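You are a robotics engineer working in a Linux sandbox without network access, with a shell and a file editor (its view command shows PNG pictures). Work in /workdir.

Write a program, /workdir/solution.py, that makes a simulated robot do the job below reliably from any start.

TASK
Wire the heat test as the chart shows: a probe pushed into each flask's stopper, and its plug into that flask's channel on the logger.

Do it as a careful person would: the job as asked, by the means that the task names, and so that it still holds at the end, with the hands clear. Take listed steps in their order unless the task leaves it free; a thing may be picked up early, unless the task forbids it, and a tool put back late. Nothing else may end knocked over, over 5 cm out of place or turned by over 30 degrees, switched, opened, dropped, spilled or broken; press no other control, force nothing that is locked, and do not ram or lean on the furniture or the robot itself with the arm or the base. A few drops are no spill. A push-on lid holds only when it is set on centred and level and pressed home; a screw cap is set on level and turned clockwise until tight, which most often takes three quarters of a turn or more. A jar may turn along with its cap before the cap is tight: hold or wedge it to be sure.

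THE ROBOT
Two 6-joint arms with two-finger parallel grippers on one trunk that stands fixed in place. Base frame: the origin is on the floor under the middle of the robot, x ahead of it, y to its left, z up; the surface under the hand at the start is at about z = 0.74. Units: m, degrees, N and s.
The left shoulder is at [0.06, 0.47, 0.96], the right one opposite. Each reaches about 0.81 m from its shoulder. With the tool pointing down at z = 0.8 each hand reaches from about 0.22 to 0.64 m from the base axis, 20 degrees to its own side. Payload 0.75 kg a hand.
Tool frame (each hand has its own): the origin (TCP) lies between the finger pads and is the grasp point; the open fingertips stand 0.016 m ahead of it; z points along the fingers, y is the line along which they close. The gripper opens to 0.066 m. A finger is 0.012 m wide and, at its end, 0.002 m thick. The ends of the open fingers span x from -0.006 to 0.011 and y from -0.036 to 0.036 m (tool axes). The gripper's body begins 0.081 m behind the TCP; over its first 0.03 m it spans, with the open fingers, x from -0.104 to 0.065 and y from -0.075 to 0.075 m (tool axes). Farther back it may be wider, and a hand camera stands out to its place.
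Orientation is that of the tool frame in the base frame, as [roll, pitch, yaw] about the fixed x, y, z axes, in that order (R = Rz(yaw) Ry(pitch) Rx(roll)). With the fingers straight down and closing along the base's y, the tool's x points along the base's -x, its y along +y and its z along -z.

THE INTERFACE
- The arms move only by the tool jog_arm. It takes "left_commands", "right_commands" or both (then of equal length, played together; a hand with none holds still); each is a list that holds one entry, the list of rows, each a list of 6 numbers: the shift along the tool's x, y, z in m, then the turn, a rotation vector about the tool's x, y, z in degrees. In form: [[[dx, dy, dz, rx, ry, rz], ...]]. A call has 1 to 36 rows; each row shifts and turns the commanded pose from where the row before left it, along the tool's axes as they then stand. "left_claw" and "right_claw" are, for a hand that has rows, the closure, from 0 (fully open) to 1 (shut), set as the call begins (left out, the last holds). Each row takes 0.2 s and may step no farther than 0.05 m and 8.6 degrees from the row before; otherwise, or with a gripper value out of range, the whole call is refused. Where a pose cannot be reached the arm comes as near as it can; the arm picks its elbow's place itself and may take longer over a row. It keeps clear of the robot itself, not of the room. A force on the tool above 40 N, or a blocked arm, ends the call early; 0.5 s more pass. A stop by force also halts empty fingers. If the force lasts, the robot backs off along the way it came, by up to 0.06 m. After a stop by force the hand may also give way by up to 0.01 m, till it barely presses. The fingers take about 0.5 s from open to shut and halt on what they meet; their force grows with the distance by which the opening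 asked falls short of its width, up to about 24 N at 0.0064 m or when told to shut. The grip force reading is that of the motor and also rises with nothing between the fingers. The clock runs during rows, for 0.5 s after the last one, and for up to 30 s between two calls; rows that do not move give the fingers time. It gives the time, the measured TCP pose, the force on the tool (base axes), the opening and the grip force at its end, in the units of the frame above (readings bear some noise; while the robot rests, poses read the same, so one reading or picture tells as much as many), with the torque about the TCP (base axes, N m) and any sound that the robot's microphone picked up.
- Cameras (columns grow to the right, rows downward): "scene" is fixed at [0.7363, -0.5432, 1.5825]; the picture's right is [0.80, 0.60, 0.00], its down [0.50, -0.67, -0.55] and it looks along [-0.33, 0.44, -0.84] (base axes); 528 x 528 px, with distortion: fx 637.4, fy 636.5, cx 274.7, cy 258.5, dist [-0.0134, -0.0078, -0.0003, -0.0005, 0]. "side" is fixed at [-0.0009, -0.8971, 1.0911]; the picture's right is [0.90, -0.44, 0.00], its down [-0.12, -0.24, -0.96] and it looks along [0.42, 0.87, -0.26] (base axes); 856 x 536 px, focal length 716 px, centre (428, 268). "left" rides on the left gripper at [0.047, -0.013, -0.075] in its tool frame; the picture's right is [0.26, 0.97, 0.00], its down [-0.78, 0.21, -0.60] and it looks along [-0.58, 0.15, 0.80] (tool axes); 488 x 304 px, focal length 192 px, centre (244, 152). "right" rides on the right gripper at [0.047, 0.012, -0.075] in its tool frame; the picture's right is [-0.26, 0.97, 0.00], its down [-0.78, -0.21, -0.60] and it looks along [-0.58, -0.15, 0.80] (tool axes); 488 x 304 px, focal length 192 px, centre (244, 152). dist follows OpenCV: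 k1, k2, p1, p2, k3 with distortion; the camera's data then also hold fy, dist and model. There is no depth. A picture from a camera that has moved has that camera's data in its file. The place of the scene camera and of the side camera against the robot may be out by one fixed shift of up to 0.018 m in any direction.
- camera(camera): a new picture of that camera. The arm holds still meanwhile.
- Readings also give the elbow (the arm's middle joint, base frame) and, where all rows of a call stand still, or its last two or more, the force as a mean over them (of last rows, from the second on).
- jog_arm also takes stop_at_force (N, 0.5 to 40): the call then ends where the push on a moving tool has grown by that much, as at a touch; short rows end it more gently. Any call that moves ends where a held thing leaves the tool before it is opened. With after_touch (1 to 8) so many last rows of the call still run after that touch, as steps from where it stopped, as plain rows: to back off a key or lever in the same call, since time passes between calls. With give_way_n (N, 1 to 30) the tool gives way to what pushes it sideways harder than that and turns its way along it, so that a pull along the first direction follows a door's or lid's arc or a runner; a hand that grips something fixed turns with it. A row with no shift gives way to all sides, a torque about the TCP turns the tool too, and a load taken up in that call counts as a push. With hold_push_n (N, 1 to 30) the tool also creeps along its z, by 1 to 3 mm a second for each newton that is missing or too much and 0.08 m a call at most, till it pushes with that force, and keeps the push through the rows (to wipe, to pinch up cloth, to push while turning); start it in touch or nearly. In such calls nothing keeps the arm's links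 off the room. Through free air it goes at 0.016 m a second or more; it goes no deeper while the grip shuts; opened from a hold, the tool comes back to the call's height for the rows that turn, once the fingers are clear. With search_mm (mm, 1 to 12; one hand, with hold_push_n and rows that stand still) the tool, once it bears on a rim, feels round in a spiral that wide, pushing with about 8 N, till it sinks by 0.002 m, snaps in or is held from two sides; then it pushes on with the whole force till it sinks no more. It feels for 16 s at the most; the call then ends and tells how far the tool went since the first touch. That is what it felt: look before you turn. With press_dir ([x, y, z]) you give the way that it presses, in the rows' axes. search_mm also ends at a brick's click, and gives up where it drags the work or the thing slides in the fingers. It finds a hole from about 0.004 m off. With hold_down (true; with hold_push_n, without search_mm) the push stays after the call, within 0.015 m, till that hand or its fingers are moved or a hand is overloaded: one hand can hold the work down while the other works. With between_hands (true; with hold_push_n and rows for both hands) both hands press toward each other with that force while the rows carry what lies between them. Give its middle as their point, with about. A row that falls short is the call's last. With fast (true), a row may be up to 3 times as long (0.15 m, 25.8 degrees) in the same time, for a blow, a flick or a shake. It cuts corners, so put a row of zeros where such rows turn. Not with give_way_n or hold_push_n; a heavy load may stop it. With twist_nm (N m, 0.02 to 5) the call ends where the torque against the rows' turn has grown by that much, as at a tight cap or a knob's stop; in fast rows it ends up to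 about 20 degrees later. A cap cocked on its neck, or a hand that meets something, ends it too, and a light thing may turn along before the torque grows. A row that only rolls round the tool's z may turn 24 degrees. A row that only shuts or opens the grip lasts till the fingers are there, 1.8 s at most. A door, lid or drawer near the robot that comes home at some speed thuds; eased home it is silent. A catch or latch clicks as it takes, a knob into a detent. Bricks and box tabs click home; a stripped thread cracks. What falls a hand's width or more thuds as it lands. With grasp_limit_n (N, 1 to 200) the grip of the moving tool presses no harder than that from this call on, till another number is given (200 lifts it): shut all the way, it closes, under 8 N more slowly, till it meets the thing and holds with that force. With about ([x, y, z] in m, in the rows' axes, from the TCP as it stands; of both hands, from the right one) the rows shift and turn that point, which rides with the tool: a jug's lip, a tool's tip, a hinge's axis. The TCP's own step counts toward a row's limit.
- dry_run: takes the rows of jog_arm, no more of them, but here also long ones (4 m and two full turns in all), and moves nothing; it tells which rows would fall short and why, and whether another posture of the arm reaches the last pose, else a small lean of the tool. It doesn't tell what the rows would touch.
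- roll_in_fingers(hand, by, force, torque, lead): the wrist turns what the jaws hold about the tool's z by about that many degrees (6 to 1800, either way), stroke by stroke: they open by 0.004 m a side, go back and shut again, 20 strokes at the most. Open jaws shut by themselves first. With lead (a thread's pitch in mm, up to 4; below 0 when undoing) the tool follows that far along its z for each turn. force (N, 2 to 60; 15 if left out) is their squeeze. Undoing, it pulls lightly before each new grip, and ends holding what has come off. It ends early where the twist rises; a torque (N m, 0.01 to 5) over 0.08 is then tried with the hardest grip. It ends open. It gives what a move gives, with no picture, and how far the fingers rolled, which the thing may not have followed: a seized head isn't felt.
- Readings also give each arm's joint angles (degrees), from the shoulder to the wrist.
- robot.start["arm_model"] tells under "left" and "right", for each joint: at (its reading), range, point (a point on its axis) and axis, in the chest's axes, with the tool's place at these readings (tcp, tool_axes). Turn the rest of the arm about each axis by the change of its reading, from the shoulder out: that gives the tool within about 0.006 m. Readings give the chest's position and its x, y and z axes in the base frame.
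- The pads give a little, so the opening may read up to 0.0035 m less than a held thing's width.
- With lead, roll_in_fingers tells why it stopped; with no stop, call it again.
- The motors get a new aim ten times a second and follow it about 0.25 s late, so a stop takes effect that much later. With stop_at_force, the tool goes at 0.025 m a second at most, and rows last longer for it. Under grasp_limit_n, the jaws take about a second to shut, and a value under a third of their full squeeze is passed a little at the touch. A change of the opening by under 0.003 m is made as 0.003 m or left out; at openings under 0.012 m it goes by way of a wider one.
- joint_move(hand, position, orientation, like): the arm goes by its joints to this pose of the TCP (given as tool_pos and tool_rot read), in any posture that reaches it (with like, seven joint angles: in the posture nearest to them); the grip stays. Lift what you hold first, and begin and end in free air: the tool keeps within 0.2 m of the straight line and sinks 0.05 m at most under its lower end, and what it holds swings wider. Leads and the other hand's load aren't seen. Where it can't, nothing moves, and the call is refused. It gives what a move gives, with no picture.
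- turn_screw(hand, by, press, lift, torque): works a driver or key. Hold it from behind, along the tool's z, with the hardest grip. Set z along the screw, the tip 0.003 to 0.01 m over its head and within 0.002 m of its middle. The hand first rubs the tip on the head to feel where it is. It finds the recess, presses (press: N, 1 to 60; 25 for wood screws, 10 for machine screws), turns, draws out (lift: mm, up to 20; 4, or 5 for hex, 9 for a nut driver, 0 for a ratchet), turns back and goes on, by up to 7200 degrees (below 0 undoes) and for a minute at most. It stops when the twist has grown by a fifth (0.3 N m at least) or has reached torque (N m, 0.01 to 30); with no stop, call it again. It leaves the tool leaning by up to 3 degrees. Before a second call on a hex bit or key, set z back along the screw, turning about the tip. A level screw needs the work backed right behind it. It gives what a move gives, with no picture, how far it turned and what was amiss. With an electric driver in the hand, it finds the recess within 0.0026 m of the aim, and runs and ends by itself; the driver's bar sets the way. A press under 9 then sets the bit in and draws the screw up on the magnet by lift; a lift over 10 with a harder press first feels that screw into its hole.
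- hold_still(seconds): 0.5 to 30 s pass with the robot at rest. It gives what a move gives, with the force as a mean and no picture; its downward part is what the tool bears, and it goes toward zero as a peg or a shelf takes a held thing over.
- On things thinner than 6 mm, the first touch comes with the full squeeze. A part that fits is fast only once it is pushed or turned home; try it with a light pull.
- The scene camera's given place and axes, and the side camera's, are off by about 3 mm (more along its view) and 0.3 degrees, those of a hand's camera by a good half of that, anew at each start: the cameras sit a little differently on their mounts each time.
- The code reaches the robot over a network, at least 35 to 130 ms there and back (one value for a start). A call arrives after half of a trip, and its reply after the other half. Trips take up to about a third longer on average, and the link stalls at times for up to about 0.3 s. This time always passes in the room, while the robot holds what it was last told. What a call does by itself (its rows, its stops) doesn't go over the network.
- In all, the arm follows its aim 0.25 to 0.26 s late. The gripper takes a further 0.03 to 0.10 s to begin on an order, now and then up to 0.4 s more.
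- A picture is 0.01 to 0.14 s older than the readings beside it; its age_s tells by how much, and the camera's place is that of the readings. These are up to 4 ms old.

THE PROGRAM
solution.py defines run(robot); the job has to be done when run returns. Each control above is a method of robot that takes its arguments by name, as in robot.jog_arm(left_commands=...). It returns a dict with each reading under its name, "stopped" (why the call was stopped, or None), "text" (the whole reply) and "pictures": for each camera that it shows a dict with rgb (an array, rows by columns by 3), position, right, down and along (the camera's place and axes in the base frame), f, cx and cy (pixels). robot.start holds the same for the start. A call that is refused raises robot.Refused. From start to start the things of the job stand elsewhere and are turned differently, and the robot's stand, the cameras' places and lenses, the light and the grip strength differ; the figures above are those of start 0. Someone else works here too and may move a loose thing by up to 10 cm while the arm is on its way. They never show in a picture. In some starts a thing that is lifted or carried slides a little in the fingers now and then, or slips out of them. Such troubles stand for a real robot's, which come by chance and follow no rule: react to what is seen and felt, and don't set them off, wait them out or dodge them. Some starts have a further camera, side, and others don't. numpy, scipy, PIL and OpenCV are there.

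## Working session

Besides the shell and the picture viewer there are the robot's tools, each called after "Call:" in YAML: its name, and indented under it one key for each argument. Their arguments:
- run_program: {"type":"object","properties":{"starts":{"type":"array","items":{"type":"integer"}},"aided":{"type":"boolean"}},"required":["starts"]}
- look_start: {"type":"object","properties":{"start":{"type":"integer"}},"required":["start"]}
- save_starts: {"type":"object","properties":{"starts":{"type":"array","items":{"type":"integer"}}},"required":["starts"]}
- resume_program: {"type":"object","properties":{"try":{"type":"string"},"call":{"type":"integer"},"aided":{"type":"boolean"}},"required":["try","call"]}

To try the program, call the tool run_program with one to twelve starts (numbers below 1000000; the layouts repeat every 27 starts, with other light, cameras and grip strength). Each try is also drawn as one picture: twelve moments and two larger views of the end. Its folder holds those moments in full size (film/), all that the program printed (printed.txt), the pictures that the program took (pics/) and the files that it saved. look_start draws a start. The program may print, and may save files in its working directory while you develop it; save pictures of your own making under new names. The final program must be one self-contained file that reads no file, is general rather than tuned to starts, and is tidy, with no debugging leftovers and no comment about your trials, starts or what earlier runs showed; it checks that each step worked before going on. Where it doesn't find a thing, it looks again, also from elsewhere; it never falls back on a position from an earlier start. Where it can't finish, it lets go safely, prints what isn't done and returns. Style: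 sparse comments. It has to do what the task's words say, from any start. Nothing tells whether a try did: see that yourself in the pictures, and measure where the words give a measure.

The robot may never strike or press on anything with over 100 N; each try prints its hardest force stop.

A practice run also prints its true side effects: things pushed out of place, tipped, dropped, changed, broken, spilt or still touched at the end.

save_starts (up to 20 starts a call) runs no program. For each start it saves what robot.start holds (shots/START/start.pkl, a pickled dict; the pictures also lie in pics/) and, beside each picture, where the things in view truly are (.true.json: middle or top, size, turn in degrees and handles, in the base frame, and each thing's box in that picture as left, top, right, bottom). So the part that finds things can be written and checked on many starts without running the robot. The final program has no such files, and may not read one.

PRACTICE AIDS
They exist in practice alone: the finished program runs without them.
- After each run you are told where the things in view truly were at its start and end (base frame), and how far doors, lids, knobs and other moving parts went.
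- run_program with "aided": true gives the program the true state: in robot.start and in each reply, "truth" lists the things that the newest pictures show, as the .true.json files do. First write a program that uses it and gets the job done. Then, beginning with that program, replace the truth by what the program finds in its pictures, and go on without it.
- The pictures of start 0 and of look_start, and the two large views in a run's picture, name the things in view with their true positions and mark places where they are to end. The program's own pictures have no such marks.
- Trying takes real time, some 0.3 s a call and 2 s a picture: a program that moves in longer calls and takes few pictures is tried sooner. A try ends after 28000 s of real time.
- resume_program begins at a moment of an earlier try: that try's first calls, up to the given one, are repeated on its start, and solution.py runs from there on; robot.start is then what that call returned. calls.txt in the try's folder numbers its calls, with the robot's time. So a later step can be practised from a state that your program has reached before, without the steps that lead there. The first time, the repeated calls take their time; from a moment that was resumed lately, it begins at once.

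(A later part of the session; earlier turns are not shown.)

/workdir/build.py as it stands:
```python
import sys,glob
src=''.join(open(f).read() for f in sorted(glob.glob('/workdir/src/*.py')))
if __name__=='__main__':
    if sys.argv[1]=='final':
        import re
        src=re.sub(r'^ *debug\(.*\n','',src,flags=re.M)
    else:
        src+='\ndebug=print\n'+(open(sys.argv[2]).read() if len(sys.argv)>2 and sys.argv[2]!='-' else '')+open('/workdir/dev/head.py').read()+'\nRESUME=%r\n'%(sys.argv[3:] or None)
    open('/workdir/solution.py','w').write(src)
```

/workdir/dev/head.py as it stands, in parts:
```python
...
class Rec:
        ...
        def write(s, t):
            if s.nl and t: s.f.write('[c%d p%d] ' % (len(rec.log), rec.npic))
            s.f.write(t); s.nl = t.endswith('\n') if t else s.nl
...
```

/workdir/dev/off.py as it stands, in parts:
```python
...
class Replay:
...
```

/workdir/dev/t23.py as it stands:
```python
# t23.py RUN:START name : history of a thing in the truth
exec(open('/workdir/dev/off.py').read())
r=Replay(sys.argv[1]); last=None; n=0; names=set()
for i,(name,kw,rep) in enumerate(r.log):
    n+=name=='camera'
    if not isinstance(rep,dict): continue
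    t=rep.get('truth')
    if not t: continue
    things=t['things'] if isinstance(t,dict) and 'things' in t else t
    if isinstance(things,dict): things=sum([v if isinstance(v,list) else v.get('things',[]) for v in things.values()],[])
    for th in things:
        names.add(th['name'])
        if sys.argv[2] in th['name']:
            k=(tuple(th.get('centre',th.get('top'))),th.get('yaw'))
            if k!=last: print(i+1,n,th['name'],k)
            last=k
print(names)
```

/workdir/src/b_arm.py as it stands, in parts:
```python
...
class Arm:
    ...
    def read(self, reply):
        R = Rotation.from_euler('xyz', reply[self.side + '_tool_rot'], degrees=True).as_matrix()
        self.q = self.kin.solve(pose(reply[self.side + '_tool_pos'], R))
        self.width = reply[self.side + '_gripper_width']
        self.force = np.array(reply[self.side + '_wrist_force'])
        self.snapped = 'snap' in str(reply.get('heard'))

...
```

```bash
cd /workdir && cat src/c_shot.py src/d_find.py
```

```text
def camera_pose(picture):
    axes = np.c_[picture['right'], picture['down'], picture['along']]
    return pose(picture['position'], Rotation.from_matrix(axes).as_matrix())


class Shot:
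    """A picture of a hand camera."""

    def __init__(self, arm, picture):
        self.arm, self.width = arm, arm.width
        self.rgb = np.asarray(picture['rgb'], np.float32)
        self.f, self.centre = picture['f'], np.array([picture['cx'] - 0.5, picture['cy'] - 0.5])
        self.q = arm.kin.solve(camera_pose(picture) @ inverse(arm.mount))
        self.locate()

    def locate(self):
        self.tool = self.arm.tool(self.q)
        self.pose = self.tool @ self.arm.eye()
        self.origin = self.pose[:3, 3]

    def sight(self, pixels):
        """Lines of sight in the camera's frame."""
        flat = (np.asarray(pixels) - self.centre) / self.f
        return unit(np.concatenate([flat, np.ones_like(flat[..., :1])], -1))

    def rays(self, pixels):
        return self.sight(pixels) @ self.pose[:3, :3].T

    def project(self, points):
        p = (points - self.origin) @ self.pose[:3, :3]
        return self.centre + self.f * p[..., :2] / np.maximum(p[..., 2:], 1e-3)

    def at_height(self, pixels, z):
        rays = self.rays(pixels)
        return self.origin + rays * (z - self.origin[2]) / rays[..., 2:]

    def free(self, pixels):
        """Which pixels lie in the picture and clear of the fingers."""
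        eye = self.arm.eye()
        rays, (x, y, z) = self.sight(pixels) @ eye[:3, :3].T, eye[:3, 3]
        near = (0.015 - 0.36 * z - x) / np.minimum(rays[..., 0] + 0.36 * rays[..., 2], -1e-3)
        far = (-0.010 + 0.36 * z - x) / np.minimum(rays[..., 0] - 0.36 * rays[..., 2], -1e-3)
        aside = np.maximum(*(abs(y + t * rays[..., 1]) - 0.08 * (0.016 - z - t * rays[..., 2]) for t in (near, far)))
        inside = (abs(pixels - self.centre) < self.centre - 1).all(-1)
        return inside & ((z + near * rays[..., 2] > 0.021) | (aside < self.width / 2 - 0.0003))

    def sees(self, points):
        return self.free(self.project(points))

    def sample(self, points, image=None):
        """Colours where these points appear."""
        pixels = self.project(points).astype(np.float32)
        image = self.rgb if image is None else image
        grid = pixels if pixels.ndim == 3 else pixels.reshape(-1, 1, 2)
        values = cv2.remap(image, grid, None, cv2.INTER_LINEAR, borderMode=cv2.BORDER_REPLICATE)
        return values.reshape(pixels.shape[:-1] + image.shape[2:])


def features(shot):
    grey = np.sqrt(shot.rgb.mean(2) * 255).astype(np.uint8)
    sift = cv2.SIFT_create(contrastThreshold=0.02, enable_precise_upscale=True)
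    points, words = sift.detectAndCompute(grey, None)
    pixels = np.array([p.pt for p in points])
    keep = shot.free(pixels) & shot.free(pixels + [0, 6]) & np.array([p.size < 9 for p in points])
    words = words[keep]
    return shot.sight(pixels[keep]), np.sqrt(words / words.sum(1, keepdims=True))


def calibrate(arms, shots):
    """Fit joint offsets, base shifts and camera mounts so that matched lines of sight meet.

    Returns the points where they meet.
    """
    found = [features(shot) for shot in shots]
    first, second, a, b = [], [], [], []
    for i, (sights_i, words_i) in enumerate(found):
        for j, (sights_j, words_j) in enumerate(found[:i]):
            gap = np.sqrt(np.maximum(2 - 2 * words_i @ words_j.T, 0))
            best, own = gap.argmin(1), np.arange(len(gap))
            two = np.partition(gap, 1, axis=1)
            good = (two[:, 0] < 0.8 * two[:, 1]) & (gap.argmin(0)[best] == own)
            if good.sum() >= 8:
                first += [i] * good.sum()
                second += [j] * good.sum()
                a.append(sights_i[good])
                b.append(sights_j[best[good]])
    if not a:
        raise Trouble('no features to calibrate the arms')
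    first, second, a, b = np.array(first), np.array(second), np.vstack(a), np.vstack(b)
    owner = np.array([arms.index(shot.arm) for shot in shots])
    q = np.array([shot.q for shot in shots])
    spread = np.tile(np.r_[np.radians([0.8, 0.4, 0.4, 2.2, 1.6, 2.8]), [0.0007] * 3,
                           0.0012, 0.0012, 0.0022, [0.18 * DEG] * 3], len(arms))

    def lines(x):
        cameras = np.zeros((len(shots), 4, 4))
        for k, (arm, c) in enumerate(zip(arms, (x * spread).reshape(len(arms), -1))):
            cameras[owner == k] = arm.tool(q[owner == k], c) @ arm.eye(c)
        u = np.einsum('nij,nj->ni', cameras[first, :3, :3], a)
        v = np.einsum('nij,nj->ni', cameras[second, :3, :3], b)
        return cameras[first, :3, 3], cameras[second, :3, 3] - cameras[first, :3, 3], u, v

    def misses(x):
        _, base, u, v = lines(x)
        across = np.cross(base, u), np.cross(base, v)
        return shots[0].f * (across[0] * v).sum(1) / np.hypot(*map(length, across))

    x = np.zeros(len(spread))
    for scale in np.geomspace(8, 0.5, 16):
        miss = misses(x)
        slope = np.stack([(misses(x + 1e-3 * e) - miss) / 1e-3 for e in np.eye(len(x))], 1)
        weight = 1 / (1 + (miss / scale) ** 2) ** 2 / (2 * scale) ** 2
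        x -= np.linalg.solve(slope.T * weight @ slope + np.eye(len(x)), slope.T * weight @ miss + x)
    for arm, c in zip(arms, (x * spread).reshape(len(arms), -1)):
        arm.calibration = c
    for shot in shots:
        shot.locate()
    agree = abs(misses(x)) < 1
    debug('calibration', len(agree), agree.sum(), np.median(abs(misses(x)[agree])), '\n', (x * spread).reshape(2, -1) / ([DEG] * 6 + [1e-3] * 6 + [DEG] * 3))
    if min((agree & (owner[first] == k) & (owner[second] == k)).sum() for k in range(len(arms))) < 150:
        raise Trouble('too few features to calibrate the arms')
    origin, base, u, v = lines(x)
    normal = np.cross(u, v)
    depth = (np.cross(base, v) * normal).sum(1) / (normal ** 2).sum(1)
    return (origin + u * depth[:, None])[agree & (depth > 0.05) & (length(normal) > 0.15)]


def sheet(origin, down, right, size, step):
    """A grid of points on a plane."""
    rows, columns = (np.arange(0, side, step) for side in size)
    return origin + rows[:, None, None] * down + columns[:, None] * right


def level_sheet(centre, half, step):
    half = np.broadcast_to(half, 2)
    return sheet(centre - np.r_[half, 0], X, Y, 2 * half, step)


def mosaic(shots, points, count=5, room=None):
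    """The look of a plane: the median of the sharpest views of each point, nan where unseen."""
    normal = unit(np.cross(points[1, 0] - points[0, 0], points[0, 1] - points[0, 0]))
    worth = np.array([shot.sees(points) * abs((points - shot.origin) @ normal) / length(points - shot.origin) ** 2
                      for shot in shots], np.float32)
    if room:
        for shot, value in zip(shots, worth):
            value *= cv2.resize(room.in_sight(shot.origin, points[4::8, 4::8]).astype(np.float32), value.shape[::-1]) > 0.9
    best = np.argsort(-worth, 0)[:count]
    colours = np.take_along_axis(np.array([shot.sample(points) for shot in shots]), best[..., None], 0)
    seen = np.take_along_axis(worth, best, 0) > 0
    colours = np.sort(np.where(seen[..., None], colours, np.nan), 0)
    middle = np.maximum(seen.sum(0) - 1, 0)[None, ..., None] / 2
    return sum(np.take_along_axis(colours, f(middle).astype(int), 0)[0] for f in (np.floor, np.ceil)) / 2


def ramp(value, low, high):
    return np.clip((value - low) / (high - low), 0, 1)


def orange(rgb):
    r, g, b = np.moveaxis(rgb + 4, -1, 0)
    return np.minimum(ramp((r - g) / (r + g), 0.0, 0.16), ramp((g - b) / (g + b), 0.04, 0.16))


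def green(rgb):
    r, g, b = np.moveaxis(rgb + 4, -1, 0)
    return (g > 1.2 * r) & (g > 1.08 * b)


def redness(rgb):
    return np.log((rgb[..., 0] + 15) / (rgb[..., 1] + 15))


def paleness(rgb):
    return np.log(np.maximum(rgb.min(-1), 40) + 15)


# An opening is a dark spot of the first radius, with plain ground at the second.
SOCKET, HOLE = (0.007, 0.0115), (0.002, 0.008)
Kind = namedtuple('Kind', 'name body pin play tone opening beside')
PROBE = Kind('probe', 0.036, 0.050, 0.007, redness, HOLE, -0.0085)
PLUG = Kind('plug', 0.030, 0.014, 0.002, paleness, SOCKET, 0.0052)
RADIUS, BOOT = 0.0075, 0.012
SPAN = 0.53  # from a probe to its plug, with the lead just slack
FLASK_HEIGHT, FLASK_RADIUS, STOPPER_RADIUS = 0.192, 0.029, 0.017
LOGGER_HEIGHT, SOCKET_PITCH, SOCKETS = 0.050, 0.038, 6
LOGGER_MIDDLE, LOGGER_HALF = np.array([0.035, 0, 0]), np.array([0.061, 0.126, LOGGER_HEIGHT])

Part = namedtuple('Part', 'centre axis score')


def peaks(score, least, apart):
    """Indices of the local maxima, best first."""
    top = (score == ndimage.maximum_filter(score, apart)) & (score > least)
    return np.argwhere(top)[np.argsort(-score[top])]


def find_parts(shot, kind, centre, half):
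    """Probes or plugs that lie at the height of centre, within half of it."""
    step = 0.002
    points = level_sheet(centre, np.asarray(half) + 0.03, step)
    steep = (shot.origin[2] - centre[2]) / length(points - shot.origin) > 0.6
    tone = kind.tone(shot.sample(points))
    cable = ndimage.maximum_filter(orange(shot.sample(points)), 29) > 0.2
    offsets = np.dstack(np.mgrid[-16:17, -16:17]) * step
    angles = np.radians(np.arange(0, 180, 10))
    scores = []
    for angle in angles:
        along, across = offsets @ heading(angle)[:2], offsets @ heading(angle + np.pi / 2)[:2]
        end = abs(along) - kind.body / 2
        ends, flanks = (abs(end - 0.008) < 0.0035) & (abs(across) < 0.008), (end < 0) & (abs(abs(across) - 0.0125) < 0.002)
        body, *around = (cv2.filter2D(tone, -1, (zone / zone.sum()).astype(np.float32)) for zone in (
            (end < -0.001) & (abs(across) < 0.0065), ends & (along > 0), ends & (along < 0),
            flanks & (across > 0), flanks & (across < 0)))
        scores.append(body - np.sort(around, 0)[2:].mean(0))
    parts = []
    for i, j in peaks(np.max(scores, 0) * steep * cable * shot.sees(points), 0.12, 9)[:20]:
        part = fit_part(shot, kind, points[i, j], angles[np.argmax([score[i, j] for score in scores])])
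        if part and (abs(part.centre - centre)[:2] < half).all():
            parts.append(part)
    return distinct(parts)


def silhouettes(shot, points, centre, axis, rods):
    """How much of each point of a level plane is hidden by each rod (middle, half length, radius) on an axis."""
    frame = np.array([axis, np.cross(Z, axis)])
    along, across = frame @ (points - centre).T
    sight = shot.origin - points
    lean, roll = frame @ (sight / sight[:, 2:]).T
    narrow = 1 / np.hypot(1, roll)
    blur = 0.0003 + 0.4 * length(shot.origin - centre) / shot.f
    covers = []
    for middle, half, radius in rods:
        cap = abs(lean) * narrow * np.sqrt(np.maximum(radius ** 2 - (across * narrow) ** 2, 0))
        beyond = abs(along - lean * roll * across * narrow ** 2 - middle) - half - cap
        covers.append(expit(-beyond / blur) * expit((radius - abs(across) * narrow) / blur))
    return covers


def end_signs(shot, end, way, body, stub):
    """How plainly one end of a body shows a cable, a black boot and a long steel pin."""
    side = np.cross(Z, way)
    rgb = shot.sample(sheet(end + (BOOT + 0.002) * way - 0.006 * side, way, side, (0.0325, 0.0125), 0.001))
    cable = orange(rgb) * ramp((rgb[..., 0] - rgb[..., 2]) / max(body.max(), 150), 0.1, 0.25)
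    pale = paleness(rgb)
    steel = ramp(pale - pale[:, [2, 10]].max(1, keepdims=True), 0.05, 0.3) * ramp(rgb[..., 2] / (rgb[..., 0] + 1), 0.55, 0.75)
    return ((cable[:9] * ramp(abs(np.arange(-6, 7)), 8, 3)).max(1).mean(), ramp(stub.max() / body.max(), 0.5, 0.3),
            steel[:, 5:8].max(1).mean())


def fit_part(shot, kind, centre, angle):
    """Fit a part's outline to a candidate; None if it has not the shape, the colour and the cable."""
    half = kind.body / 2
    rods = (0, half, RADIUS), (-half - 0.006, 0.006, 0.003), (half + 0.006, 0.006, 0.003)

    def shapes(x):
        body, *stubs = silhouettes(shot, points[seen], centre + [x[0], x[1], 0], heading(angle + x[2]), rods)
        stubs = [stub * (1 - body) for stub in stubs]
        return np.column_stack([body, *stubs, 1 - body - sum(stubs)])

    def misses(x):
        cover = shapes(x)
        return tone - cover @ np.linalg.solve(cover.T @ cover + 1e-6 * np.eye(4), cover.T @ tone)

    for _ in range(2):
        axis, side = heading(angle), heading(angle + np.pi / 2)
        points = sheet(centre - (half + 0.012) * axis - 0.013 * side, axis, side, (2 * half + 0.0245, 0.0265), 0.001)
        seen = shot.sees(points)
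        if seen.sum() < 600:
            return None
        rgb = shot.sample(points)
        tone = kind.tone(rgb)
        if kind is PROBE:  # leads have its colour, but are thinner
            tone = ndimage.grey_opening(tone, 9, mode='constant', cval=-9)
        rgb, tone = rgb[seen], tone[seen]
        x = least_squares(misses, np.zeros(3), x_scale=[0.001, 0.001, 0.05], method='lm', max_nfev=30).x
        fit, (body, *stubs, ground) = 1 - misses(x).var() / tone.var(), np.linalg.lstsq(shapes(x), rgb, None)[0].clip(1)
        if fit < 0.45 or length(x[:2]) > 0.01:
            return None
        centre, angle = centre + [x[0], x[1], 0], angle + x[2]
    axis, side = heading(angle), heading(angle + np.pi / 2)
    if not shot.sees(centre + np.outer([-1, 0, 1], axis) * (half + 0.003)).all():
        return None
    cable, boot, pin = np.transpose([end_signs(shot, centre + half * way, way, body, stub) for way, stub in zip((-axis, axis), stubs)])
    rear = cable * (1 - pin) * (0.3 + 0.7 * boot)
    marked = np.maximum(boot, pin[::-1])[rear.argmax()]
    core = kind.tone(shot.sample(sheet(centre - 0.012 * axis - 0.005 * side, axis, side, (0.0245, 0.0105), 0.001)))
    weakest, usual = np.percentile(core, [8, 70]) - kind.tone(ground)
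    coloured = orange(body) > 0.7 if kind is PROBE else body.min() > 0.72 * body.max()
    if coloured and usual > 0.2 and weakest / usual > 0.85 - 0.3 * marked and fit > 0.55 and rear.max() > 0.15:
        score = fit ** 2 * min(np.ptp(rear), 0.4) * (0.6 + 0.4 * marked) / length(centre - shot.origin)
        return Part(centre, axis * (1 - 2 * rear.argmax()), score)


def distinct(parts):
    """Each part once, from its best view."""
    kept = []
    for part in sorted(parts, key=lambda part: -part.score):
        if all(rod_distance(part.centre, p.centre - 0.02 * p.axis, p.centre + 0.02 * p.axis, 0.011) > 0 for p in kept):
            kept.append(part)
    return kept


def find_clutter(shots, table):
    """Points of the table top that are covered by something wider than a lead."""
    points = level_sheet(np.array([0.38, 0, table]), (0.2, 0.62), 0.005)
    covered = ~green(np.nan_to_num(mosaic(shots, points)))
    return points[ndimage.binary_opening(covered, np.ones((6, 6)))]


def spot_score(rgb, step, inner, outer, spare=0):
    """How much darker a disc is than the darkest part of a ring around it, some spare twelfths aside."""
    grey = ndimage.gaussian_filter(np.nan_to_num(rgb.mean(-1)), 0.4 * inner / step)
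    ring = np.sort([np.roll(grey, np.round(heading(a)[:2] * outer / step).astype(int), (0, 1))
                    for a in np.arange(12) * np.pi / 6], 0)[spare]
    return (ring - grey) / (ring + 30)


def find_spot(shot, near, size, reach, spare=0):
    """The middle of a socket or stopper hole close to a point and at its height; None if unseen."""
    step = size[1] / 20
    points = level_sheet(near, reach + 1.5 * size[1], step)
    seen = shot.sees(points)
    rgb = np.where(seen[..., None], shot.sample(points), 255 if spare else 0)
    score = spot_score(rgb, step, *size, spare) * (length(points - near) < reach) * seen
    if score.max() < 0.12:
        return None
    spot = points.reshape(-1, 3)[score.argmax()]
    grey = rgb.mean(-1)
    for _ in range(3):
        away = length(points - spot)
        ring, disc = seen & (abs(away - size[1]) < step), away < size[0]
        if not ring.any() or seen[disc].mean() < 0.9:
            return None
        bright, dark = np.median(grey[ring]), np.percentile(grey[disc], 30)
        if bright < dark + 5:
            return None
        weight = ramp(grey, 0.75 * bright + 0.25 * dark, 0.4 * bright + 0.6 * dark) * (away < size[0] + 0.002)
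        if size is SOCKET:
            weight[away < 0.6 * size[0]] = 1
        spot = np.tensordot(weight, points, 2) / weight.sum()
    return spot


def looks_down_on(shot, points):
    return (length(points - shot.origin) < 0.45) & (unit(shot.origin - points)[..., 2] > 0.45) & shot.sees(points)


def triangulate(shots, near, size, reach):
    """A spot's place from all pictures that show it."""
    for radius in (reach, reach / 2):
        seen = [(shot.origin, find_spot(shot, near, size, radius)) for shot in shots if looks_down_on(shot, near)]
        seen = np.array([pair for pair in seen if pair[1] is not None])
        if len(seen) < 2:
            return near
        origins, rays = seen[:, 0], unit(seen[:, 1] - seen[:, 0])
        across = np.eye(3) - rays[:, :, None] * rays[:, None]
        sharp = weight = (0.2 / length(near - origins)) ** 2
        for _ in range(8):
            A = across * weight[:, None, None]
            point = np.linalg.solve(A.sum(0) + 1e-3 * np.eye(3), (A @ origins[..., None]).sum(0)[:, 0] + 1e-3 * near)
            weight = sharp / (1 + (length((across @ (point - origins)[..., None])[..., 0]) / 0.001) ** 2)
        near = point
    return near


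def find_sockets(shots, centre, half):
    """The logger's row of sockets, from left to right; None if it is not there."""
    step = 0.002
    points = level_sheet(centre, half, step)
    score = spot_score(mosaic(shots, points), step, *SOCKET)
    score = ndimage.maximum_filter(np.clip(score, 0, 1), 2).astype(np.float32)
    along = (np.arange(SOCKETS) - (SOCKETS - 1) / 2) * SOCKET_PITCH
    best, sockets = 0.25, None
    for angle in np.radians(np.arange(-135, -45, 1.5)):
        row = np.outer(along, heading(angle))
        each = np.array([np.roll(score, -np.round(p[:2] / step).astype(int), (0, 1)) for p in row])
        total = (each.mean(0) + each.min(0)) / 2
        if total.max() > best:
            best, sockets = total.max(), points.reshape(-1, 3)[total.argmax()] + row
    debug('socket row', best)
    return None if sockets is None else np.array([triangulate(shots, p, SOCKET, 0.014) for p in sockets])


def top_marks(shots, frame, half):
    """Print and edges on the plane of the logger's top, and where that plane is seen."""
    points = apply(frame, level_sheet(LOGGER_MIDDLE, half, 0.002).reshape(-1, 3)).reshape(-1, round(half / 0.001), 3)
    grey = np.log(mosaic(shots, points, 3).max(-1) + 40)
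    seen = np.isfinite(grey) & (np.min([length(points - shot.origin) for shot in shots], 0) < 0.45)
    fine, coarse = (ndimage.gaussian_filter(np.where(seen, grey, 0), s) / (ndimage.gaussian_filter(1.0 * seen, s) + 1e-6) for s in (0.8, 3))
    return (np.tanh((fine - coarse) / 0.1) * seen).astype(np.float32), seen.astype(np.float32)


def match_logger(shots, frame, marks):
    """The motion that takes the logger from a frame to where these pictures show its marks; None if they do not."""
    image, seen = top_marks(shots, frame, 0.26)
    offsets = level_sheet(np.zeros(3), len(marks) * 0.001, 0.002)
    best, motion = 0.0, None
    for angle in np.radians(np.arange(-40, 41, 2)):
        back = offsets @ turn(Z, angle)
        mask = (abs(back) < LOGGER_HALF + 0.004).all(-1).astype(np.float32)
        turned = mask * ndimage.map_coordinates(marks, np.moveaxis(back - offsets[0, 0], -1, 0)[:2] / 0.002, order=1)
        both, own, other = (cv2.matchTemplate(a, b, cv2.TM_CCORR) for a, b in ((image, turned), (seen, turned ** 2), (image ** 2, mask)))
        floor = 0.1 * (turned ** 2).sum()
        score = both / np.sqrt((own + floor) * (other + floor))
        if score.max() > best:
            shift = np.r_[np.unravel_index(score.argmax(), score.shape) - np.array(score.shape) // 2, 0] * 0.002
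            best, motion = score.max(), pose(LOGGER_MIDDLE + shift, turn(Z, angle)) @ pose(-LOGGER_MIDDLE)
    debug('logger', round(best, 2), motion is None or ((apply(motion, LOGGER_MIDDLE) - LOGGER_MIDDLE)[:2] * 1e3).round(), motion is None or round(rotation_vector(motion[:3, :3])[2] / DEG))
    if best > 0.4 or (best > 0.2 and length(motion[:3, 3]) < 0.015):
        return frame @ motion @ inverse(frame)


def find_flasks(shots, centre, half):
    """The holes in the plain grey stoppers, as several pictures agree on them."""
    step = 0.001
    points = level_sheet(centre, half, step)
    away = length(np.dstack(np.mgrid[-13:14, -13:14]))
    top = ((away > 5) & (away < 13)).astype(np.float32)
    total, views = 0, 0.5
    for shot in shots:
        weight = looks_down_on(shot, points) * np.minimum(0.25 / length(points - shot.origin), 1) ** 2
        if weight.any():
            rgb = shot.sample(points)
            grey = rgb.mean(-1)
            mean, square, colour = (cv2.filter2D(v, -1, top / top.sum()) for v in (grey, grey ** 2, np.ptp(rgb, axis=-1)))
            rough = np.sqrt(np.maximum(square - mean ** 2, 0)) / (mean + 1)
            score = np.clip(spot_score(rgb, step, *HOLE) - 1.5 * rough, 0, 0.2) * (colour < 0.25 * mean)
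            total, views = total + weight * ndimage.maximum_filter(score, 5), views + weight
    score = ndimage.gaussian_filter(total / views + np.zeros(points.shape[:2]), 1.5)
    debug('holes', [float(score[i, j].round(3)) for i, j in peaks(score, 0.01, 81)[:8]])
    return [triangulate(shots, points[i, j], HOLE, 0.008) for i, j in peaks(score, 0.1, 81)[:8]]
```

Call:
run_program:
  starts: [1,5,7]
  aided: true

```text
start 1: the program ran to its end; ended at 722 s after 505 calls; force stops 0; side effects: none; picture: runs/024_start1/film.png
truly, at the start (base frame, m): probe lead middle [0.282, 0.016, 0.743]; temperature probe middle [0.278, 0.36, 0.747], turned 0.0 degrees; logger plug middle [0.281, -0.307, 0.747], turned -180.0 degrees; probe lead middle [0.319, 0.042, 0.743]; temperature probe middle [0.317, 0.374, 0.747], turned 0.0 degrees; logger plug middle [0.317, -0.269, 0.747], turned 180.0 degrees; probe lead middle [0.357, 0.042, 0.743]; temperature probe middle [0.357, 0.386, 0.747], turned 0.0 degrees; logger plug middle [0.357, -0.281, 0.747], turned 180.0 degrees; probe lead middle [0.359, -0.084, 0.743]; temperature probe middle [0.387, 0.246, 0.747], turned -5.0 degrees; logger plug middle [0.33, -0.393, 0.747], turned 173.0 degrees; probe lead middle [0.462, 0.087, 0.743]; temperature probe middle [0.485, 0.431, 0.747], turned -4.0 degrees; logger plug middle [0.435, -0.234, 0.747], turned 176.0 degrees; test flask middle [0.545, 0.218, 0.839], turned -90.0 degrees
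truly, at the end (base frame, m): probe lead middle [0.423, -0.024, 0.775]; temperature probe middle [0.377, 0.282, 0.747], turned 14.0 degrees; logger plug middle [0.503, -0.229, 0.804], turned 154.0 degrees; probe lead middle [0.424, 0.059, 0.784]; temperature probe middle [0.306, 0.342, 0.747], turned 1.0 degrees; logger plug middle [0.501, -0.153, 0.804], turned 163.0 degrees; probe lead middle [0.424, 0.107, 0.776]; temperature probe middle [0.357, 0.392, 0.748], turned -24.0 degrees; logger plug middle [0.499, -0.115, 0.804], turned 175.0 degrees; probe lead middle [0.435, 0.115, 0.773]; temperature probe middle [0.42, 0.389, 0.748], turned -27.0 degrees; logger plug middle [0.498, -0.077, 0.804], turned 163.0 degrees; probe lead middle [0.486, 0.196, 0.765]; temperature probe middle [0.375, 0.473, 0.748], turned 40.0 degrees; logger plug middle [0.497, -0.039, 0.804], turned -173.0 degrees; test flask middle [0.545, 0.35, 0.839], turned -90.0 degrees
[c505 p107] All leads are wired as the chart shows.

start 5: the program ran to its end; ended at 1284 s after 843 calls; force stops 0; side effects: none; picture: runs/024_start5/film.png
truly, at the start (base frame, m): probe lead middle [0.262, 0.08, 0.743]; temperature probe middle [0.262, 0.424, 0.747], turned 0.0 degrees; logger plug middle [0.257, -0.243, 0.747], turned 180.0 degrees; probe lead middle [0.284, -0.027, 0.743]; temperature probe middle [0.301, 0.305, 0.747], turned -3.0 degrees; logger plug middle [0.266, -0.337, 0.747], turned 177.0 degrees; probe lead middle [0.361, 0.045, 0.743]; temperature probe middle [0.361, 0.389, 0.747], turned 0.0 degrees; logger plug middle [0.359, -0.278, 0.747], turned 180.0 degrees; probe lead middle [0.402, 0.071, 0.743]; temperature probe middle [0.4, 0.403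, 0.747], turned 0.0 degrees; logger plug middle [0.399, -0.24, 0.747], turned 180.0 degrees; probe lead middle [0.485, -0.004, 0.742]; temperature probe middle [0.459, 0.339, 0.747], turned 4.0 degrees; logger plug middle [0.502, -0.327, 0.747], turned -176.0 degrees; test flask middle [0.545, 0.218, 0.839], turned -90.0 degrees
truly, at the end (base frame, m): probe lead middle [0.262, 0.08, 0.743]; temperature probe middle [0.262, 0.424, 0.747], turned 0.0 degrees; logger plug middle [0.257, -0.243, 0.747], turned 179.0 degrees; probe lead middle [0.429, 0.081, 0.782]; temperature probe middle [0.297, 0.285, 0.747], turned -12.0 degrees; logger plug middle [0.487, -0.088, 0.804], turned 158.0 degrees; probe lead middle [0.442, 0.167, 0.773]; temperature probe middle [0.337, 0.429, 0.748], turned -22.0 degrees; logger plug middle [0.547, -0.04, 0.804], turned 169.0 degrees; probe lead middle [0.457, 0.166, 0.768]; temperature probe middle [0.402, 0.461, 0.748], turned -2.0 degrees; logger plug middle [0.577, -0.017, 0.804], turned 178.0 degrees; probe lead middle [0.521, 0.135, 0.777]; temperature probe middle [0.386, 0.115, 0.748], turned -79.0 degrees; logger plug middle [0.606, 0.007, 0.804], turned 98.0 degrees; test flask middle [0.545, 0.35, 0.839], turned -90.0 degrees
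[c128 p45] Trying again with the plug for socket 1: the logger has moved.
[c164 p52] Trying again with the plug for socket 1: the opening for a plug is out of reach.
[c189 p58] Trying again with the plug for socket 1: the opening for a plug is out of reach.
[c214 p64] Trying again with the plug for socket 1: the opening for a plug is out of reach.
[c237 p70] Trying again with the plug for socket 1: the opening for a plug is out of reach.
[c254 p75] Trying again with the plug for socket 1: a plug is not where it was.
[c272 p81] Trying again with the plug for socket 1: the opening for a plug is out of reach.
[c295 p87] Trying again with the plug for socket 1: the opening for a plug is out of r

start 7: the program ran to its end; ended at 1914 s after 1069 calls; force stops 0; side effects: none; picture: runs/024_start7/film.png
truly, at the start (base frame, m): probe lead middle [0.224, 0.056, 0.743]; temperature probe middle [0.225, 0.4, 0.747], turned -1.0 degrees; logger plug middle [0.218, -0.267, 0.747], turned 179.0 degrees; probe lead middle [0.263, 0.138, 0.743]; temperature probe middle [0.263, 0.47, 0.747], turned 0.0 degrees; logger plug middle [0.261, -0.173, 0.747], turned 180.0 degrees; probe lead middle [0.319, 0.112, 0.743]; temperature probe middle [0.309, 0.455, 0.747], turned 0.0 degrees; logger plug middle [0.319, -0.209, 0.747], turned -7.0 degrees; probe lead middle [0.33, -0.023, 0.743]; temperature probe middle [0.356, 0.306, 0.747], turned -7.0 degrees; logger plug middle [0.285, -0.328, 0.747], turned 170.0 degrees; probe lead middle [0.361, 0.085, 0.743]; temperature probe middle [0.369, 0.429, 0.747], turned -2.0 degrees; logger plug middle [0.346, -0.238, 0.747], turned 178.0 degrees; temperature logger middle [0.504, -0.046, 0.765], turned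 -87.0 degrees
truly, at the end (base frame, m): probe lead middle [0.224, 0.056, 0.743]; temperature probe middle [0.225, 0.4, 0.747], turned -1.0 degrees; logger plug middle [0.218, -0.267, 0.747], turned 179.0 degrees; probe lead middle [0.261, 0.138, 0.742]; temperature probe middle [0.264, 0.47, 0.748], turned -2.0 degrees; logger plug middle [0.264, -0.173, 0.748], turned -176.0 degrees; probe lead middle [0.369, 0.212, 0.763]; temperature probe middle [0.294, 0.508, 0.747], turned 166.0 degrees; logger plug middle [0.468, 0.009, 0.804], turned -7.0 degrees; probe lead middle [0.363, 0.016, 0.76]; temperature probe middle [0.346, 0.143, 0.748], turned -47.0 degrees; logger plug middle [0.399, -0.118, 0.748], turned -169.0 degrees; probe lead middle [0.392, 0.262, 0.771]; temperature probe middle [0.363, 0.528, 0.748], turned -39.0 degrees; logger plug middle [0.467, 0.047, 0.804], turned -179.0 degrees; test flask middle [0.495, 0.4, 0.839], turned -90.0 degrees
[c242 p56] Trying again with the plug for socket 2: no free way for the right hand.
[c387 p81] Trying again with the plug for socket 3: no free way for the left hand.
[c416 p88] Trying again with the plug for socket 3: no free way for the left hand.
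[c444 p95] Trying again with the plug for socket 3: no free way for the left hand.
[c474 p102] Trying again with the plug for socket 3: no free way for the left hand.
[c504 p109] Trying again with the plug for socket 3: no free way for the left hand.
[c534 p116] Trying again with the plug for socket 3: no free way for the left hand.
[c564 p123] Trying again with the plug for socket 3: no free way for the left hand.
[c594 p130] Trying again with t
```

```bash
cd /workdir; cat dev/lg.sh; cat dev/pv.py | head -30; dev/lg.sh 24:5 0 170 'push|chamfer|tap|aim|marks|pin |hold \['; python3 dev/t23.py 24:5 "temperature logger"
```

```text
#!/bin/bash
# lg.sh RUN:START from to [grep -v pattern]
d=$(printf "runs/%03d_start%s" ${1%%:*} ${1##*:})
grep -v -E "${4:-push|marks|refind| down \[|width|hold |yaw|spots|tap }" /workdir/$d/out.txt | sed 's/  */ /g; s/\.0\b//g; s/-0\b\([],]\)/0\1/g' | awk -F'[c ]' -v a=$2 -v b=$3 '$2>=a&&$2<=b' | cut -c1-${W:-150}
# pv.py [scale cols] RUN:START/pic ...   (pic numbers as in out.txt)
exec(open('/workdir/dev/off.py').read())
a=sys.argv[1:]; scale,cols=float(a[0]),int(a[1]); ims=[]; R={}; lab=[]
for t in a[2:]:
    if '/' in t: d,t=t.split('/')
    if d not in R: r=Replay(d); R[d]=r,[i for i,l in enumerate(r.log) if l[0]=='camera']
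    r,idx=R[d]; ims.append(list(r.reply(idx[int(t)-1])['pictures'].values())[0]['rgb']); lab.append(d+'/'+t)
show(ims,cols,scale,labels=lab)
[c56 p26] calibration 3951 2066 0.13052567140375476 
[c56 p26] [[ 0.2944 0.1798 -0.1311 -1.2074 0.3853 0.4384 0.0594 -0.0437 0.0185 -0.578 -1.2986 2.3299 0.1127 -0.0804 -0.0442]
[c56 p26] socket row 0.5069628
[c56 p26] holes [0.175, 0.173, 0.171, 0.168, 0.163, 0.092, 0.069, 0.059]
[c56 p26] chart [0.98 0.98 0.99 0.98 0.99] 0.17 0.31
[c56 p26] table 0.7390808031310404 wiring [[0, 1, 2, 3, 5], [3, 1, 4, 0, 2]] [[[0.299, 0.284], [0.261, 0.404], [0.361, 0.369], [0.46, 0.319], [0.399, 
[c58 p27] scan probe 1 looks; {0: [0, 0], 1: [0, 0], 2: [0, 0], 3: [1, -1], 4: [1, 0]} 5
[c60 p28] logger 0.87 [0. 0.] 0
[c62 p29] scan plug 1 looks; {0: [0, -1], 1: [1, 0], 2: [0, -1], 3: [0, 0], 4: [0, 0]} 5
[c62 p29] plans None 6
[c62 p29] == grasp plug 4 [ 0.4993 -0.3306] [ 0.06 -1. ] [20. 0. 0.]
[c65 p30] refind (array([-0.3, 0.8, 0. ]), np.float64(0.1), np.float64(2))
[c67 p31] refind (array([ 0.2, -0. , 0. ]), np.float64(-0.2), np.float64(2.3))
[c71 p31] down [-0.5 -0.3 -0.2] [ 4. 1.1 -3. ]
[c72 p31] width 0.0126
[c73 p31] lay plug 4 [ 0.46 -0.38] [ 0.26 -0.97] True
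[c81 p32] scan plug 1 looks; {0: [0, 0], 1: [0, 0], 2: [0, 0], 3: [0, 0], 4: [1, -10]} 5
[c81 p32] == grasp plug 4 [ 0.4615 -0.3899] [ 0.36 -0.93] [41. 0. 0.]
[c84 p33] refind (array([-1.2, 3. , 0. ]), np.float64(0.6), np.float64(2.1))
[c86 p34] refind (array([ 0.3, -0.1, 0. ]), np.float64(-0.8), np.float64(2.5))
[c90 p34] down [0.5 0.4 0.1] [ 3.5 1.8 -2.7]
[c91 p34] width 0.0129
[c99 p37] scan probe 3 looks; {0: [0, 0], 1: [0, 0], 2: [0, 0], 3: [30, -94], 4: [0, 0]} 5
[c102 p38] scan probe 1 looks; {0: [0, 1], 1: [0, 1], 2: [0, 1], 3: [1, -19], 4: [0, 1]} 5
[c102 p38] partner {4: 3}
[c104 p39] yaw 10 slack [23.] gap [0.0091]
[c106 p40] scan probe 1 looks; {0: [0, 0], 1: [0, 0], 2: [0, 0], 3: [1, 0], 4: [0, 0]} 5
[c106 p40] == grasp probe 3 [0.4916 0.2047] [-0.16 0.99] [ 0. 35. 0.]
[c109 p41] refind (array([-0.8, -1.1, 0. ]), np.float64(-4.6), np.float64(2.1))
[c111 p42] refind (array([-0.1, -0.1, 0. ]), np.float64(-0.3), np.float64(2.5))
[c114 p42] down [ 1.5 -3. 2.1] [-3.5 1.3 10. ]
[c115 p42] width 0.0126
[c116 p42] peel [0.48 0.2 0.76] 0.361979409329388 0.02020911495801538
[c117 p42] peel [ 0.45 -0.41 0.85] 0.361979409329388 0.02020911495801538
[c119 p42] hold out [0.39 0.45 0.99] 0.03
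[c128 p45] logger 0.45 [24. 88.] -40
[c128 p45] Trying again with the plug for socket 1: the logger has moved.
[c128 p45] lay probe 3 [0.46 0.44] [0.5 0.87] 0.51
[c134 p45] lay plug 4 [ 0.46 -0.38] [ 0.26 -0.97] True
[c147 p47] scan probe 2 looks; {0: [0, 1], 1: [-1, -1], 2: [-1, 0], 3: [-8, -308], 4: [-1, 0]} 5
[c150 p48] logger 0.64 [26. 84.] -40
[c152 p49] scan plug 1 looks; {0: [0, 0], 1: [2, 0], 2: [0, 0], 3: [0, 0], 4: [8, -1]} 5
[c152 p49] plans 4 6
[c152 p49] == grasp plug 4 [ 0.4678 -0.3814] [-0.47 -0.88] [41. 0. 0.]
[c155 p50] refind (array([-2.5, 0.2, 0. ]), np.float64(8.8), np.float64(1.6))
[c157 p51] refind (array([ 0.2, -0.1, 0. ]), np.float64(-0), np.float64(1.8))
[c160 p51] down [ 0.6 0.2 -1.1] [ 1.6 1.7 -2.6]
[c161 p51] width 0.0134
[c164 p52] Trying again with the plug for socket 1: the opening for a plug is out of reach.
[c164 p52] lay plug 4 [ 0.46 -0.38] [-0.26 -0.97] True
1 0 temperature logger ((0.542, -0.136, 0.765), -99.0)
74 31 temperature logger ((0.541, -0.138, 0.765), -99.0)
75 31 temperature logger ((0.532, -0.146, 0.765), -101.0)
94 34 temperature logger ((0.535, -0.149, 0.765), -99.0)
122 42 temperature logger ((0.582, -0.054, 0.765), -141.0)
{'temperature probe', 'logger plug', 'flask cup', 'probe lead', 'test flask', 'temperature logger'}
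```

View /workdir/runs/024_start5/film.png

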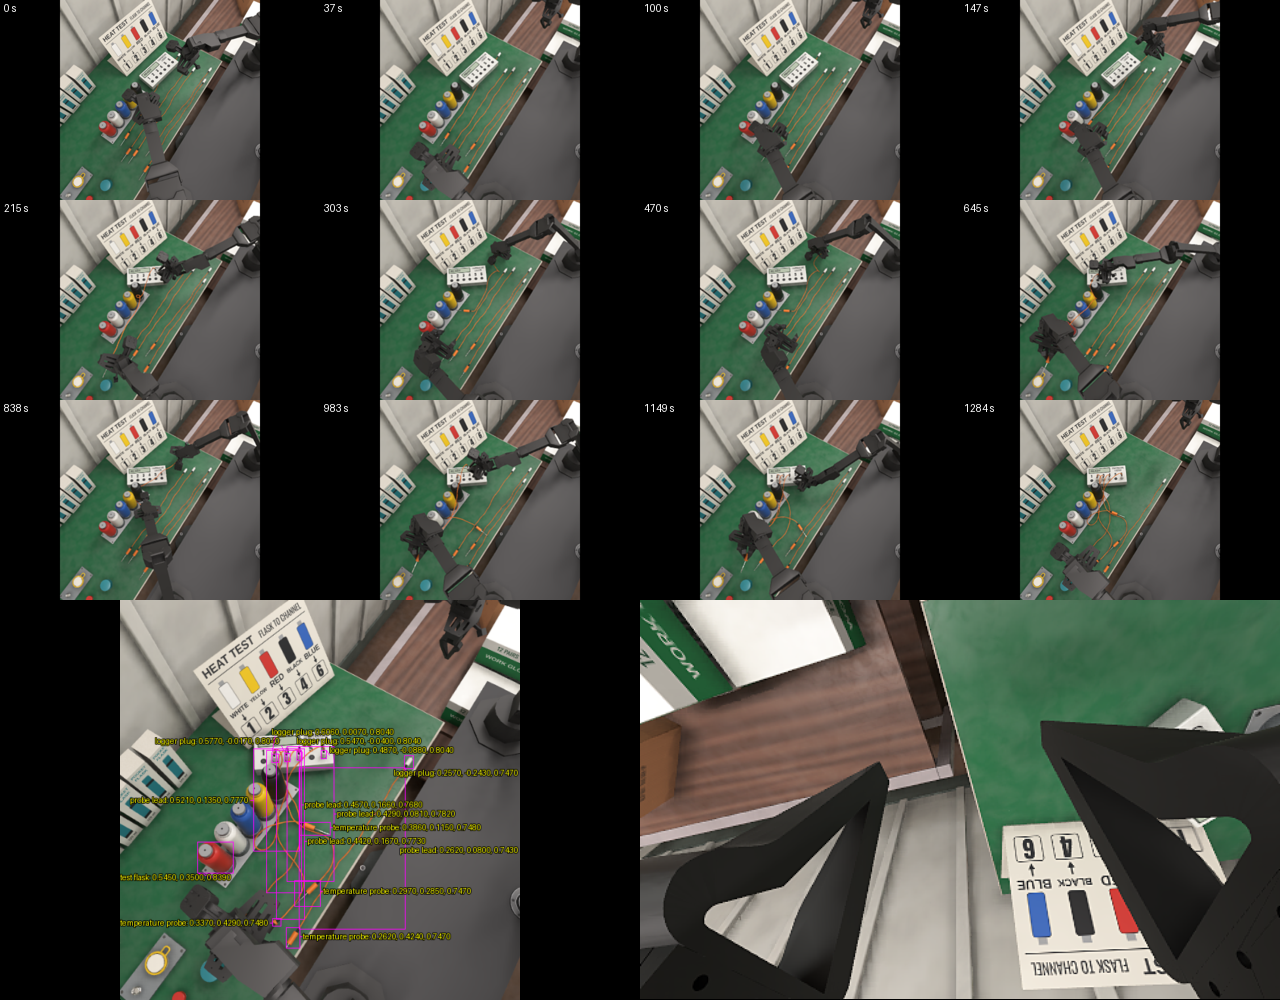

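```bash
cd /workdir && cat dev/off.py | head -60; cat > dev/calls.py <<'E'
# calls.py RUN:START from to
exec(open('/workdir/dev/off.py').read())
r=Replay(sys.argv[1])
for i in range(int(sys.argv[2])-1,int(sys.argv[3])):
    name,kw,rep=r.log[i]
    if isinstance(rep,str): print(i+1,name,rep); continue
    side='left' if any(k.startswith('left') for k in kw) or kw.get('camera')=='left' else 'right'
    n=len(kw.get(side+'_commands',[[]])[0])
    print(i+1,name[:3],side[0],n,kw.get(side+'_claw','') and round(kw[side+'_claw'],2),round(rep['clock']),'L',np.round(rep['left_tool_pos'],3).tolist(),np.round(rep['left_wrist_force']).astype(int).tolist(),round(rep['left_gripper_width']*1e3,1),'R',np.round(rep['right_tool_pos'],3).tolist(),np.round(rep['right_wrist_force']).astype(int).tolist(),round(rep['right_gripper_width']*1e3,1),rep.get('heard') or '',rep['stopped'] or '')
E
python3 dev/calls.py 24:5 91 128
```

```text
import sys,glob,pickle,json,time
sys.path.insert(0,'/workdir')
from build import src
exec(compile(src,'/workdir/v/src.py','exec')); open('/workdir/v/src.py','w').write(src)
debug=print
np.set_printoptions(precision=4,suppress=True,linewidth=200)
class End(Exception): pass
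class Replay:
    class Refused(Exception): pass
    def __init__(s,d):
        s.dir=glob.glob("/workdir/runs/"+(f"{int(d):03d}_*" if ":" not in str(d) else "%03d_start%s"%(int(d.split(":")[0]),d.split(":")[1])))[0]; s.start,s.log=pickle.load(open(s.dir+'/rec.pkl','rb')); s.i=0; s.npic=0
    def reply(s,i):
        r=s.log[i][2]
        if isinstance(r,str): raise s.Refused(r)
        r=dict(r); r['pictures']={k:{**p,'rgb':cv2.imdecode(p['rgb'],1)} for k,p in r['pictures'].items()}; return r
    def pics(s): return [(i,k,p) for i,l in enumerate(s.log) if l[0]=='camera' for k,p in s.reply(i)['pictures'].items()]
    def __getattr__(s,name):
        def call(**kw):
            if s.i>=len(s.log) or s.log[s.i][0]!=name: raise End((s.i,name))
            s.i+=1; s.npic+=name=='camera'; s.last=s.reply(s.i-1); return s.last
        return call
def show(ims,cols=3,scale=1,name='a',labels=None):
    ims=[cv2.resize(np.ascontiguousarray(i if i.ndim==3 else np.dstack([i]*3)).clip(0,255).astype('uint8'),None,fx=scale,fy=scale,interpolation=cv2.INTER_CUBIC if scale>1 else cv2.INTER_AREA) for i in ims]
    for k,i in enumerate(ims): cv2.putText(i,str(k if labels is None else labels[k]),(3,i.shape[0]-5),0,0.5,(255,255,0),1)
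    H=max(i.shape[0] for i in ims);W=max(i.shape[1] for i in ims)
    ims=[cv2.copyMakeBorder(i,0,H-i.shape[0],0,W-i.shape[1],0) for i in ims]
    while len(ims)%cols: ims.append(ims[0]*0)
    cv2.imwrite(f'/workdir/v/{name}.png',np.vstack([np.hstack(ims[i:i+cols]) for i in range(0,len(ims),cols)])[...,::-1])
def load(d):
    r=Replay(d); arms=[Arm(r,s) for s in('left','right')]; shots=[]
    for i,(name,kw,rep) in enumerate(r.log):
        if name=='camera' and kw['camera'] in('left','right'):
            a=arms[kw['camera']=='right']; p=r.reply(i)['pictures'][a.side]
            if a.mount is None: a.mount=inverse(a.kin.tool(a.q))@camera_pose(p)
            s=Shot(a,p); s.truth=rep.get('truth'); s.call=i; shots.append(s)
        elif isinstance(rep,dict) and 'left_tool_pos' in rep:
            for a in arms: a.read(rep)
    return r,arms,shots
def grid(x0,x1,y0,y1,z,res):
    Xs,Ys=np.meshgrid(np.arange(x1,x0,-res),np.arange(y1,y0,-res),indexing='ij'); return np.dstack([Xs,Ys,Xs*0+z])
import io,contextlib,os
def loadcal(d):
    r,arms,shots=load(d); f=r.dir+'/cal.pkl'
    if os.path.exists(f):
        for a,c in zip(arms,pickle.load(open(f,'rb'))): a.calibration=c
    else:
        with contextlib.redirect_stdout(io.StringIO()): calibrate(arms,shots[:26])
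        pickle.dump([a.calibration for a in arms],open(f,'wb'))
    for s in shots: s.locate()
    return r,arms,shots
91 jog r 4 1.0 159 L [0.332, 0.325, 0.955] [0, 0, 0] 66.1 R [0.453, -0.382, 0.752] [4, 2, 0] 12.9  
92 jog r 3  160 L [0.332, 0.325, 0.955] [1, 0, 0] 66.1 R [0.453, -0.382, 0.768] [5, 4, -5] 12.9  
93 jog r 3  162 L [0.332, 0.325, 0.955] [-1, 0, 0] 66.1 R [0.45, -0.384, 0.813] [7, 8, -8] 12.9  
94 jog l 1  163 L [0.33, 0.326, 0.959] [2, -2, -2] 66.1 R [0.45, -0.386, 0.813] [5, 7, -10] 12.6  Traceback (most recent call last):
  File "/workdir/dev/calls.py", line 9, in <module>
    print(i+1,name[:3],side[0],n,kw.get(side+'_claw','') and round(kw[side+'_claw'],2),round(rep['clock']),'L',np.round(rep['left_tool_pos'],3).tolist(),np.round(rep['left_wrist_force']).astype(int).tolist(),round(rep['left_gripper_width']*1e3,1),'R',np.round(rep['right_tool_pos'],3).tolist(),np.round(rep['right_wrist_force']).astype(int).tolist(),round(rep['right_gripper_width']*1e3,1),rep.get('heard') or '',rep['stopped'] or '')
                                                                                             ~~~^^^^^^^^^
KeyError: 'clock'
```

```bash
cd /workdir && python3 - <<'E'
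s=open('dev/calls.py').read()
s=s.replace("    side=","    if 'left_tool_pos' not in rep: print(i+1,name,kw); continue\n    side=")
open('dev/calls.py','w').write(s)
E
python3 dev/calls.py 24:5 112 126; python3 dev/pv.py 1 3 24:5/31 32 36 38 40 42 43 44 45
```

```text
112 jog l 2  196 L [0.48, 0.195, 0.767] [-3, 2, 3] 26.9 R [0.448, -0.399, 0.851] [2, 4, -6] 12.9  
113 jog l 2  197 L [0.483, 0.195, 0.763] [-8, 5, 9] 26.9 R [0.448, -0.399, 0.852] [2, 5, -6] 12.9  
114 jog l 3  198 L [0.483, 0.194, 0.762] [-4, 1, 10] 26.3 R [0.448, -0.399, 0.852] [3, 4, -5] 12.9  
115 jog l 4 1.0 200 L [0.483, 0.194, 0.761] [-2, -1, 6] 12.6 R [0.448, -0.4, 0.852] [3, 4, -4] 12.9  
116 jog l 3  201 L [0.472, 0.193, 0.775] [5, -4, -5] 12.6 R [0.448, -0.401, 0.852] [2, 2, -5] 12.9  
117 jog l 7  203 L [0.352, 0.17, 0.804] [3, -6, -5] 12.6 R [0.448, -0.401, 0.852] [2, 4, -4] 12.9  
118 jog r 6  205 L [0.352, 0.171, 0.804] [2, -6, -4] 12.6 R [0.357, -0.377, 0.795] [5, 3, -1] 12.9  
119 jog r 21  210 L [0.352, 0.172, 0.804] [2, -3, -4] 12.6 R [0.473, -0.053, 0.938] [-5, -6, -3] 12.6  
120 jog l 19  215 L [0.383, 0.444, 1.008] [4, -1, 0] 12.6 R [0.475, -0.051, 0.941] [-3, -4, 0] 12.6  
121 jog r 1  216 L [0.382, 0.444, 1.008] [4, -1, 1] 12.6 R [0.476, -0.049, 0.946] [1, 2, -3] 12.6  
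122 jog r 7  218 L [0.382, 0.445, 1.008] [4, -2, 0] 12.6 R [0.474, -0.063, 0.843] [0, 1, 1] 12.6  
123 jog r 2  219 L [0.382, 0.445, 1.008] [4, -1, 0] 12.6 R [0.473, -0.067, 0.841] [4, 6, -4] 12.6  
124 camera {'camera': 'right'}
125 jog r 5  220 L [0.382, 0.445, 1.008] [4, 0, 0] 12.6 R [0.475, -0.032, 0.836] [-4, -6, 1] 12.6  
126 camera {'camera': 'right'}
```

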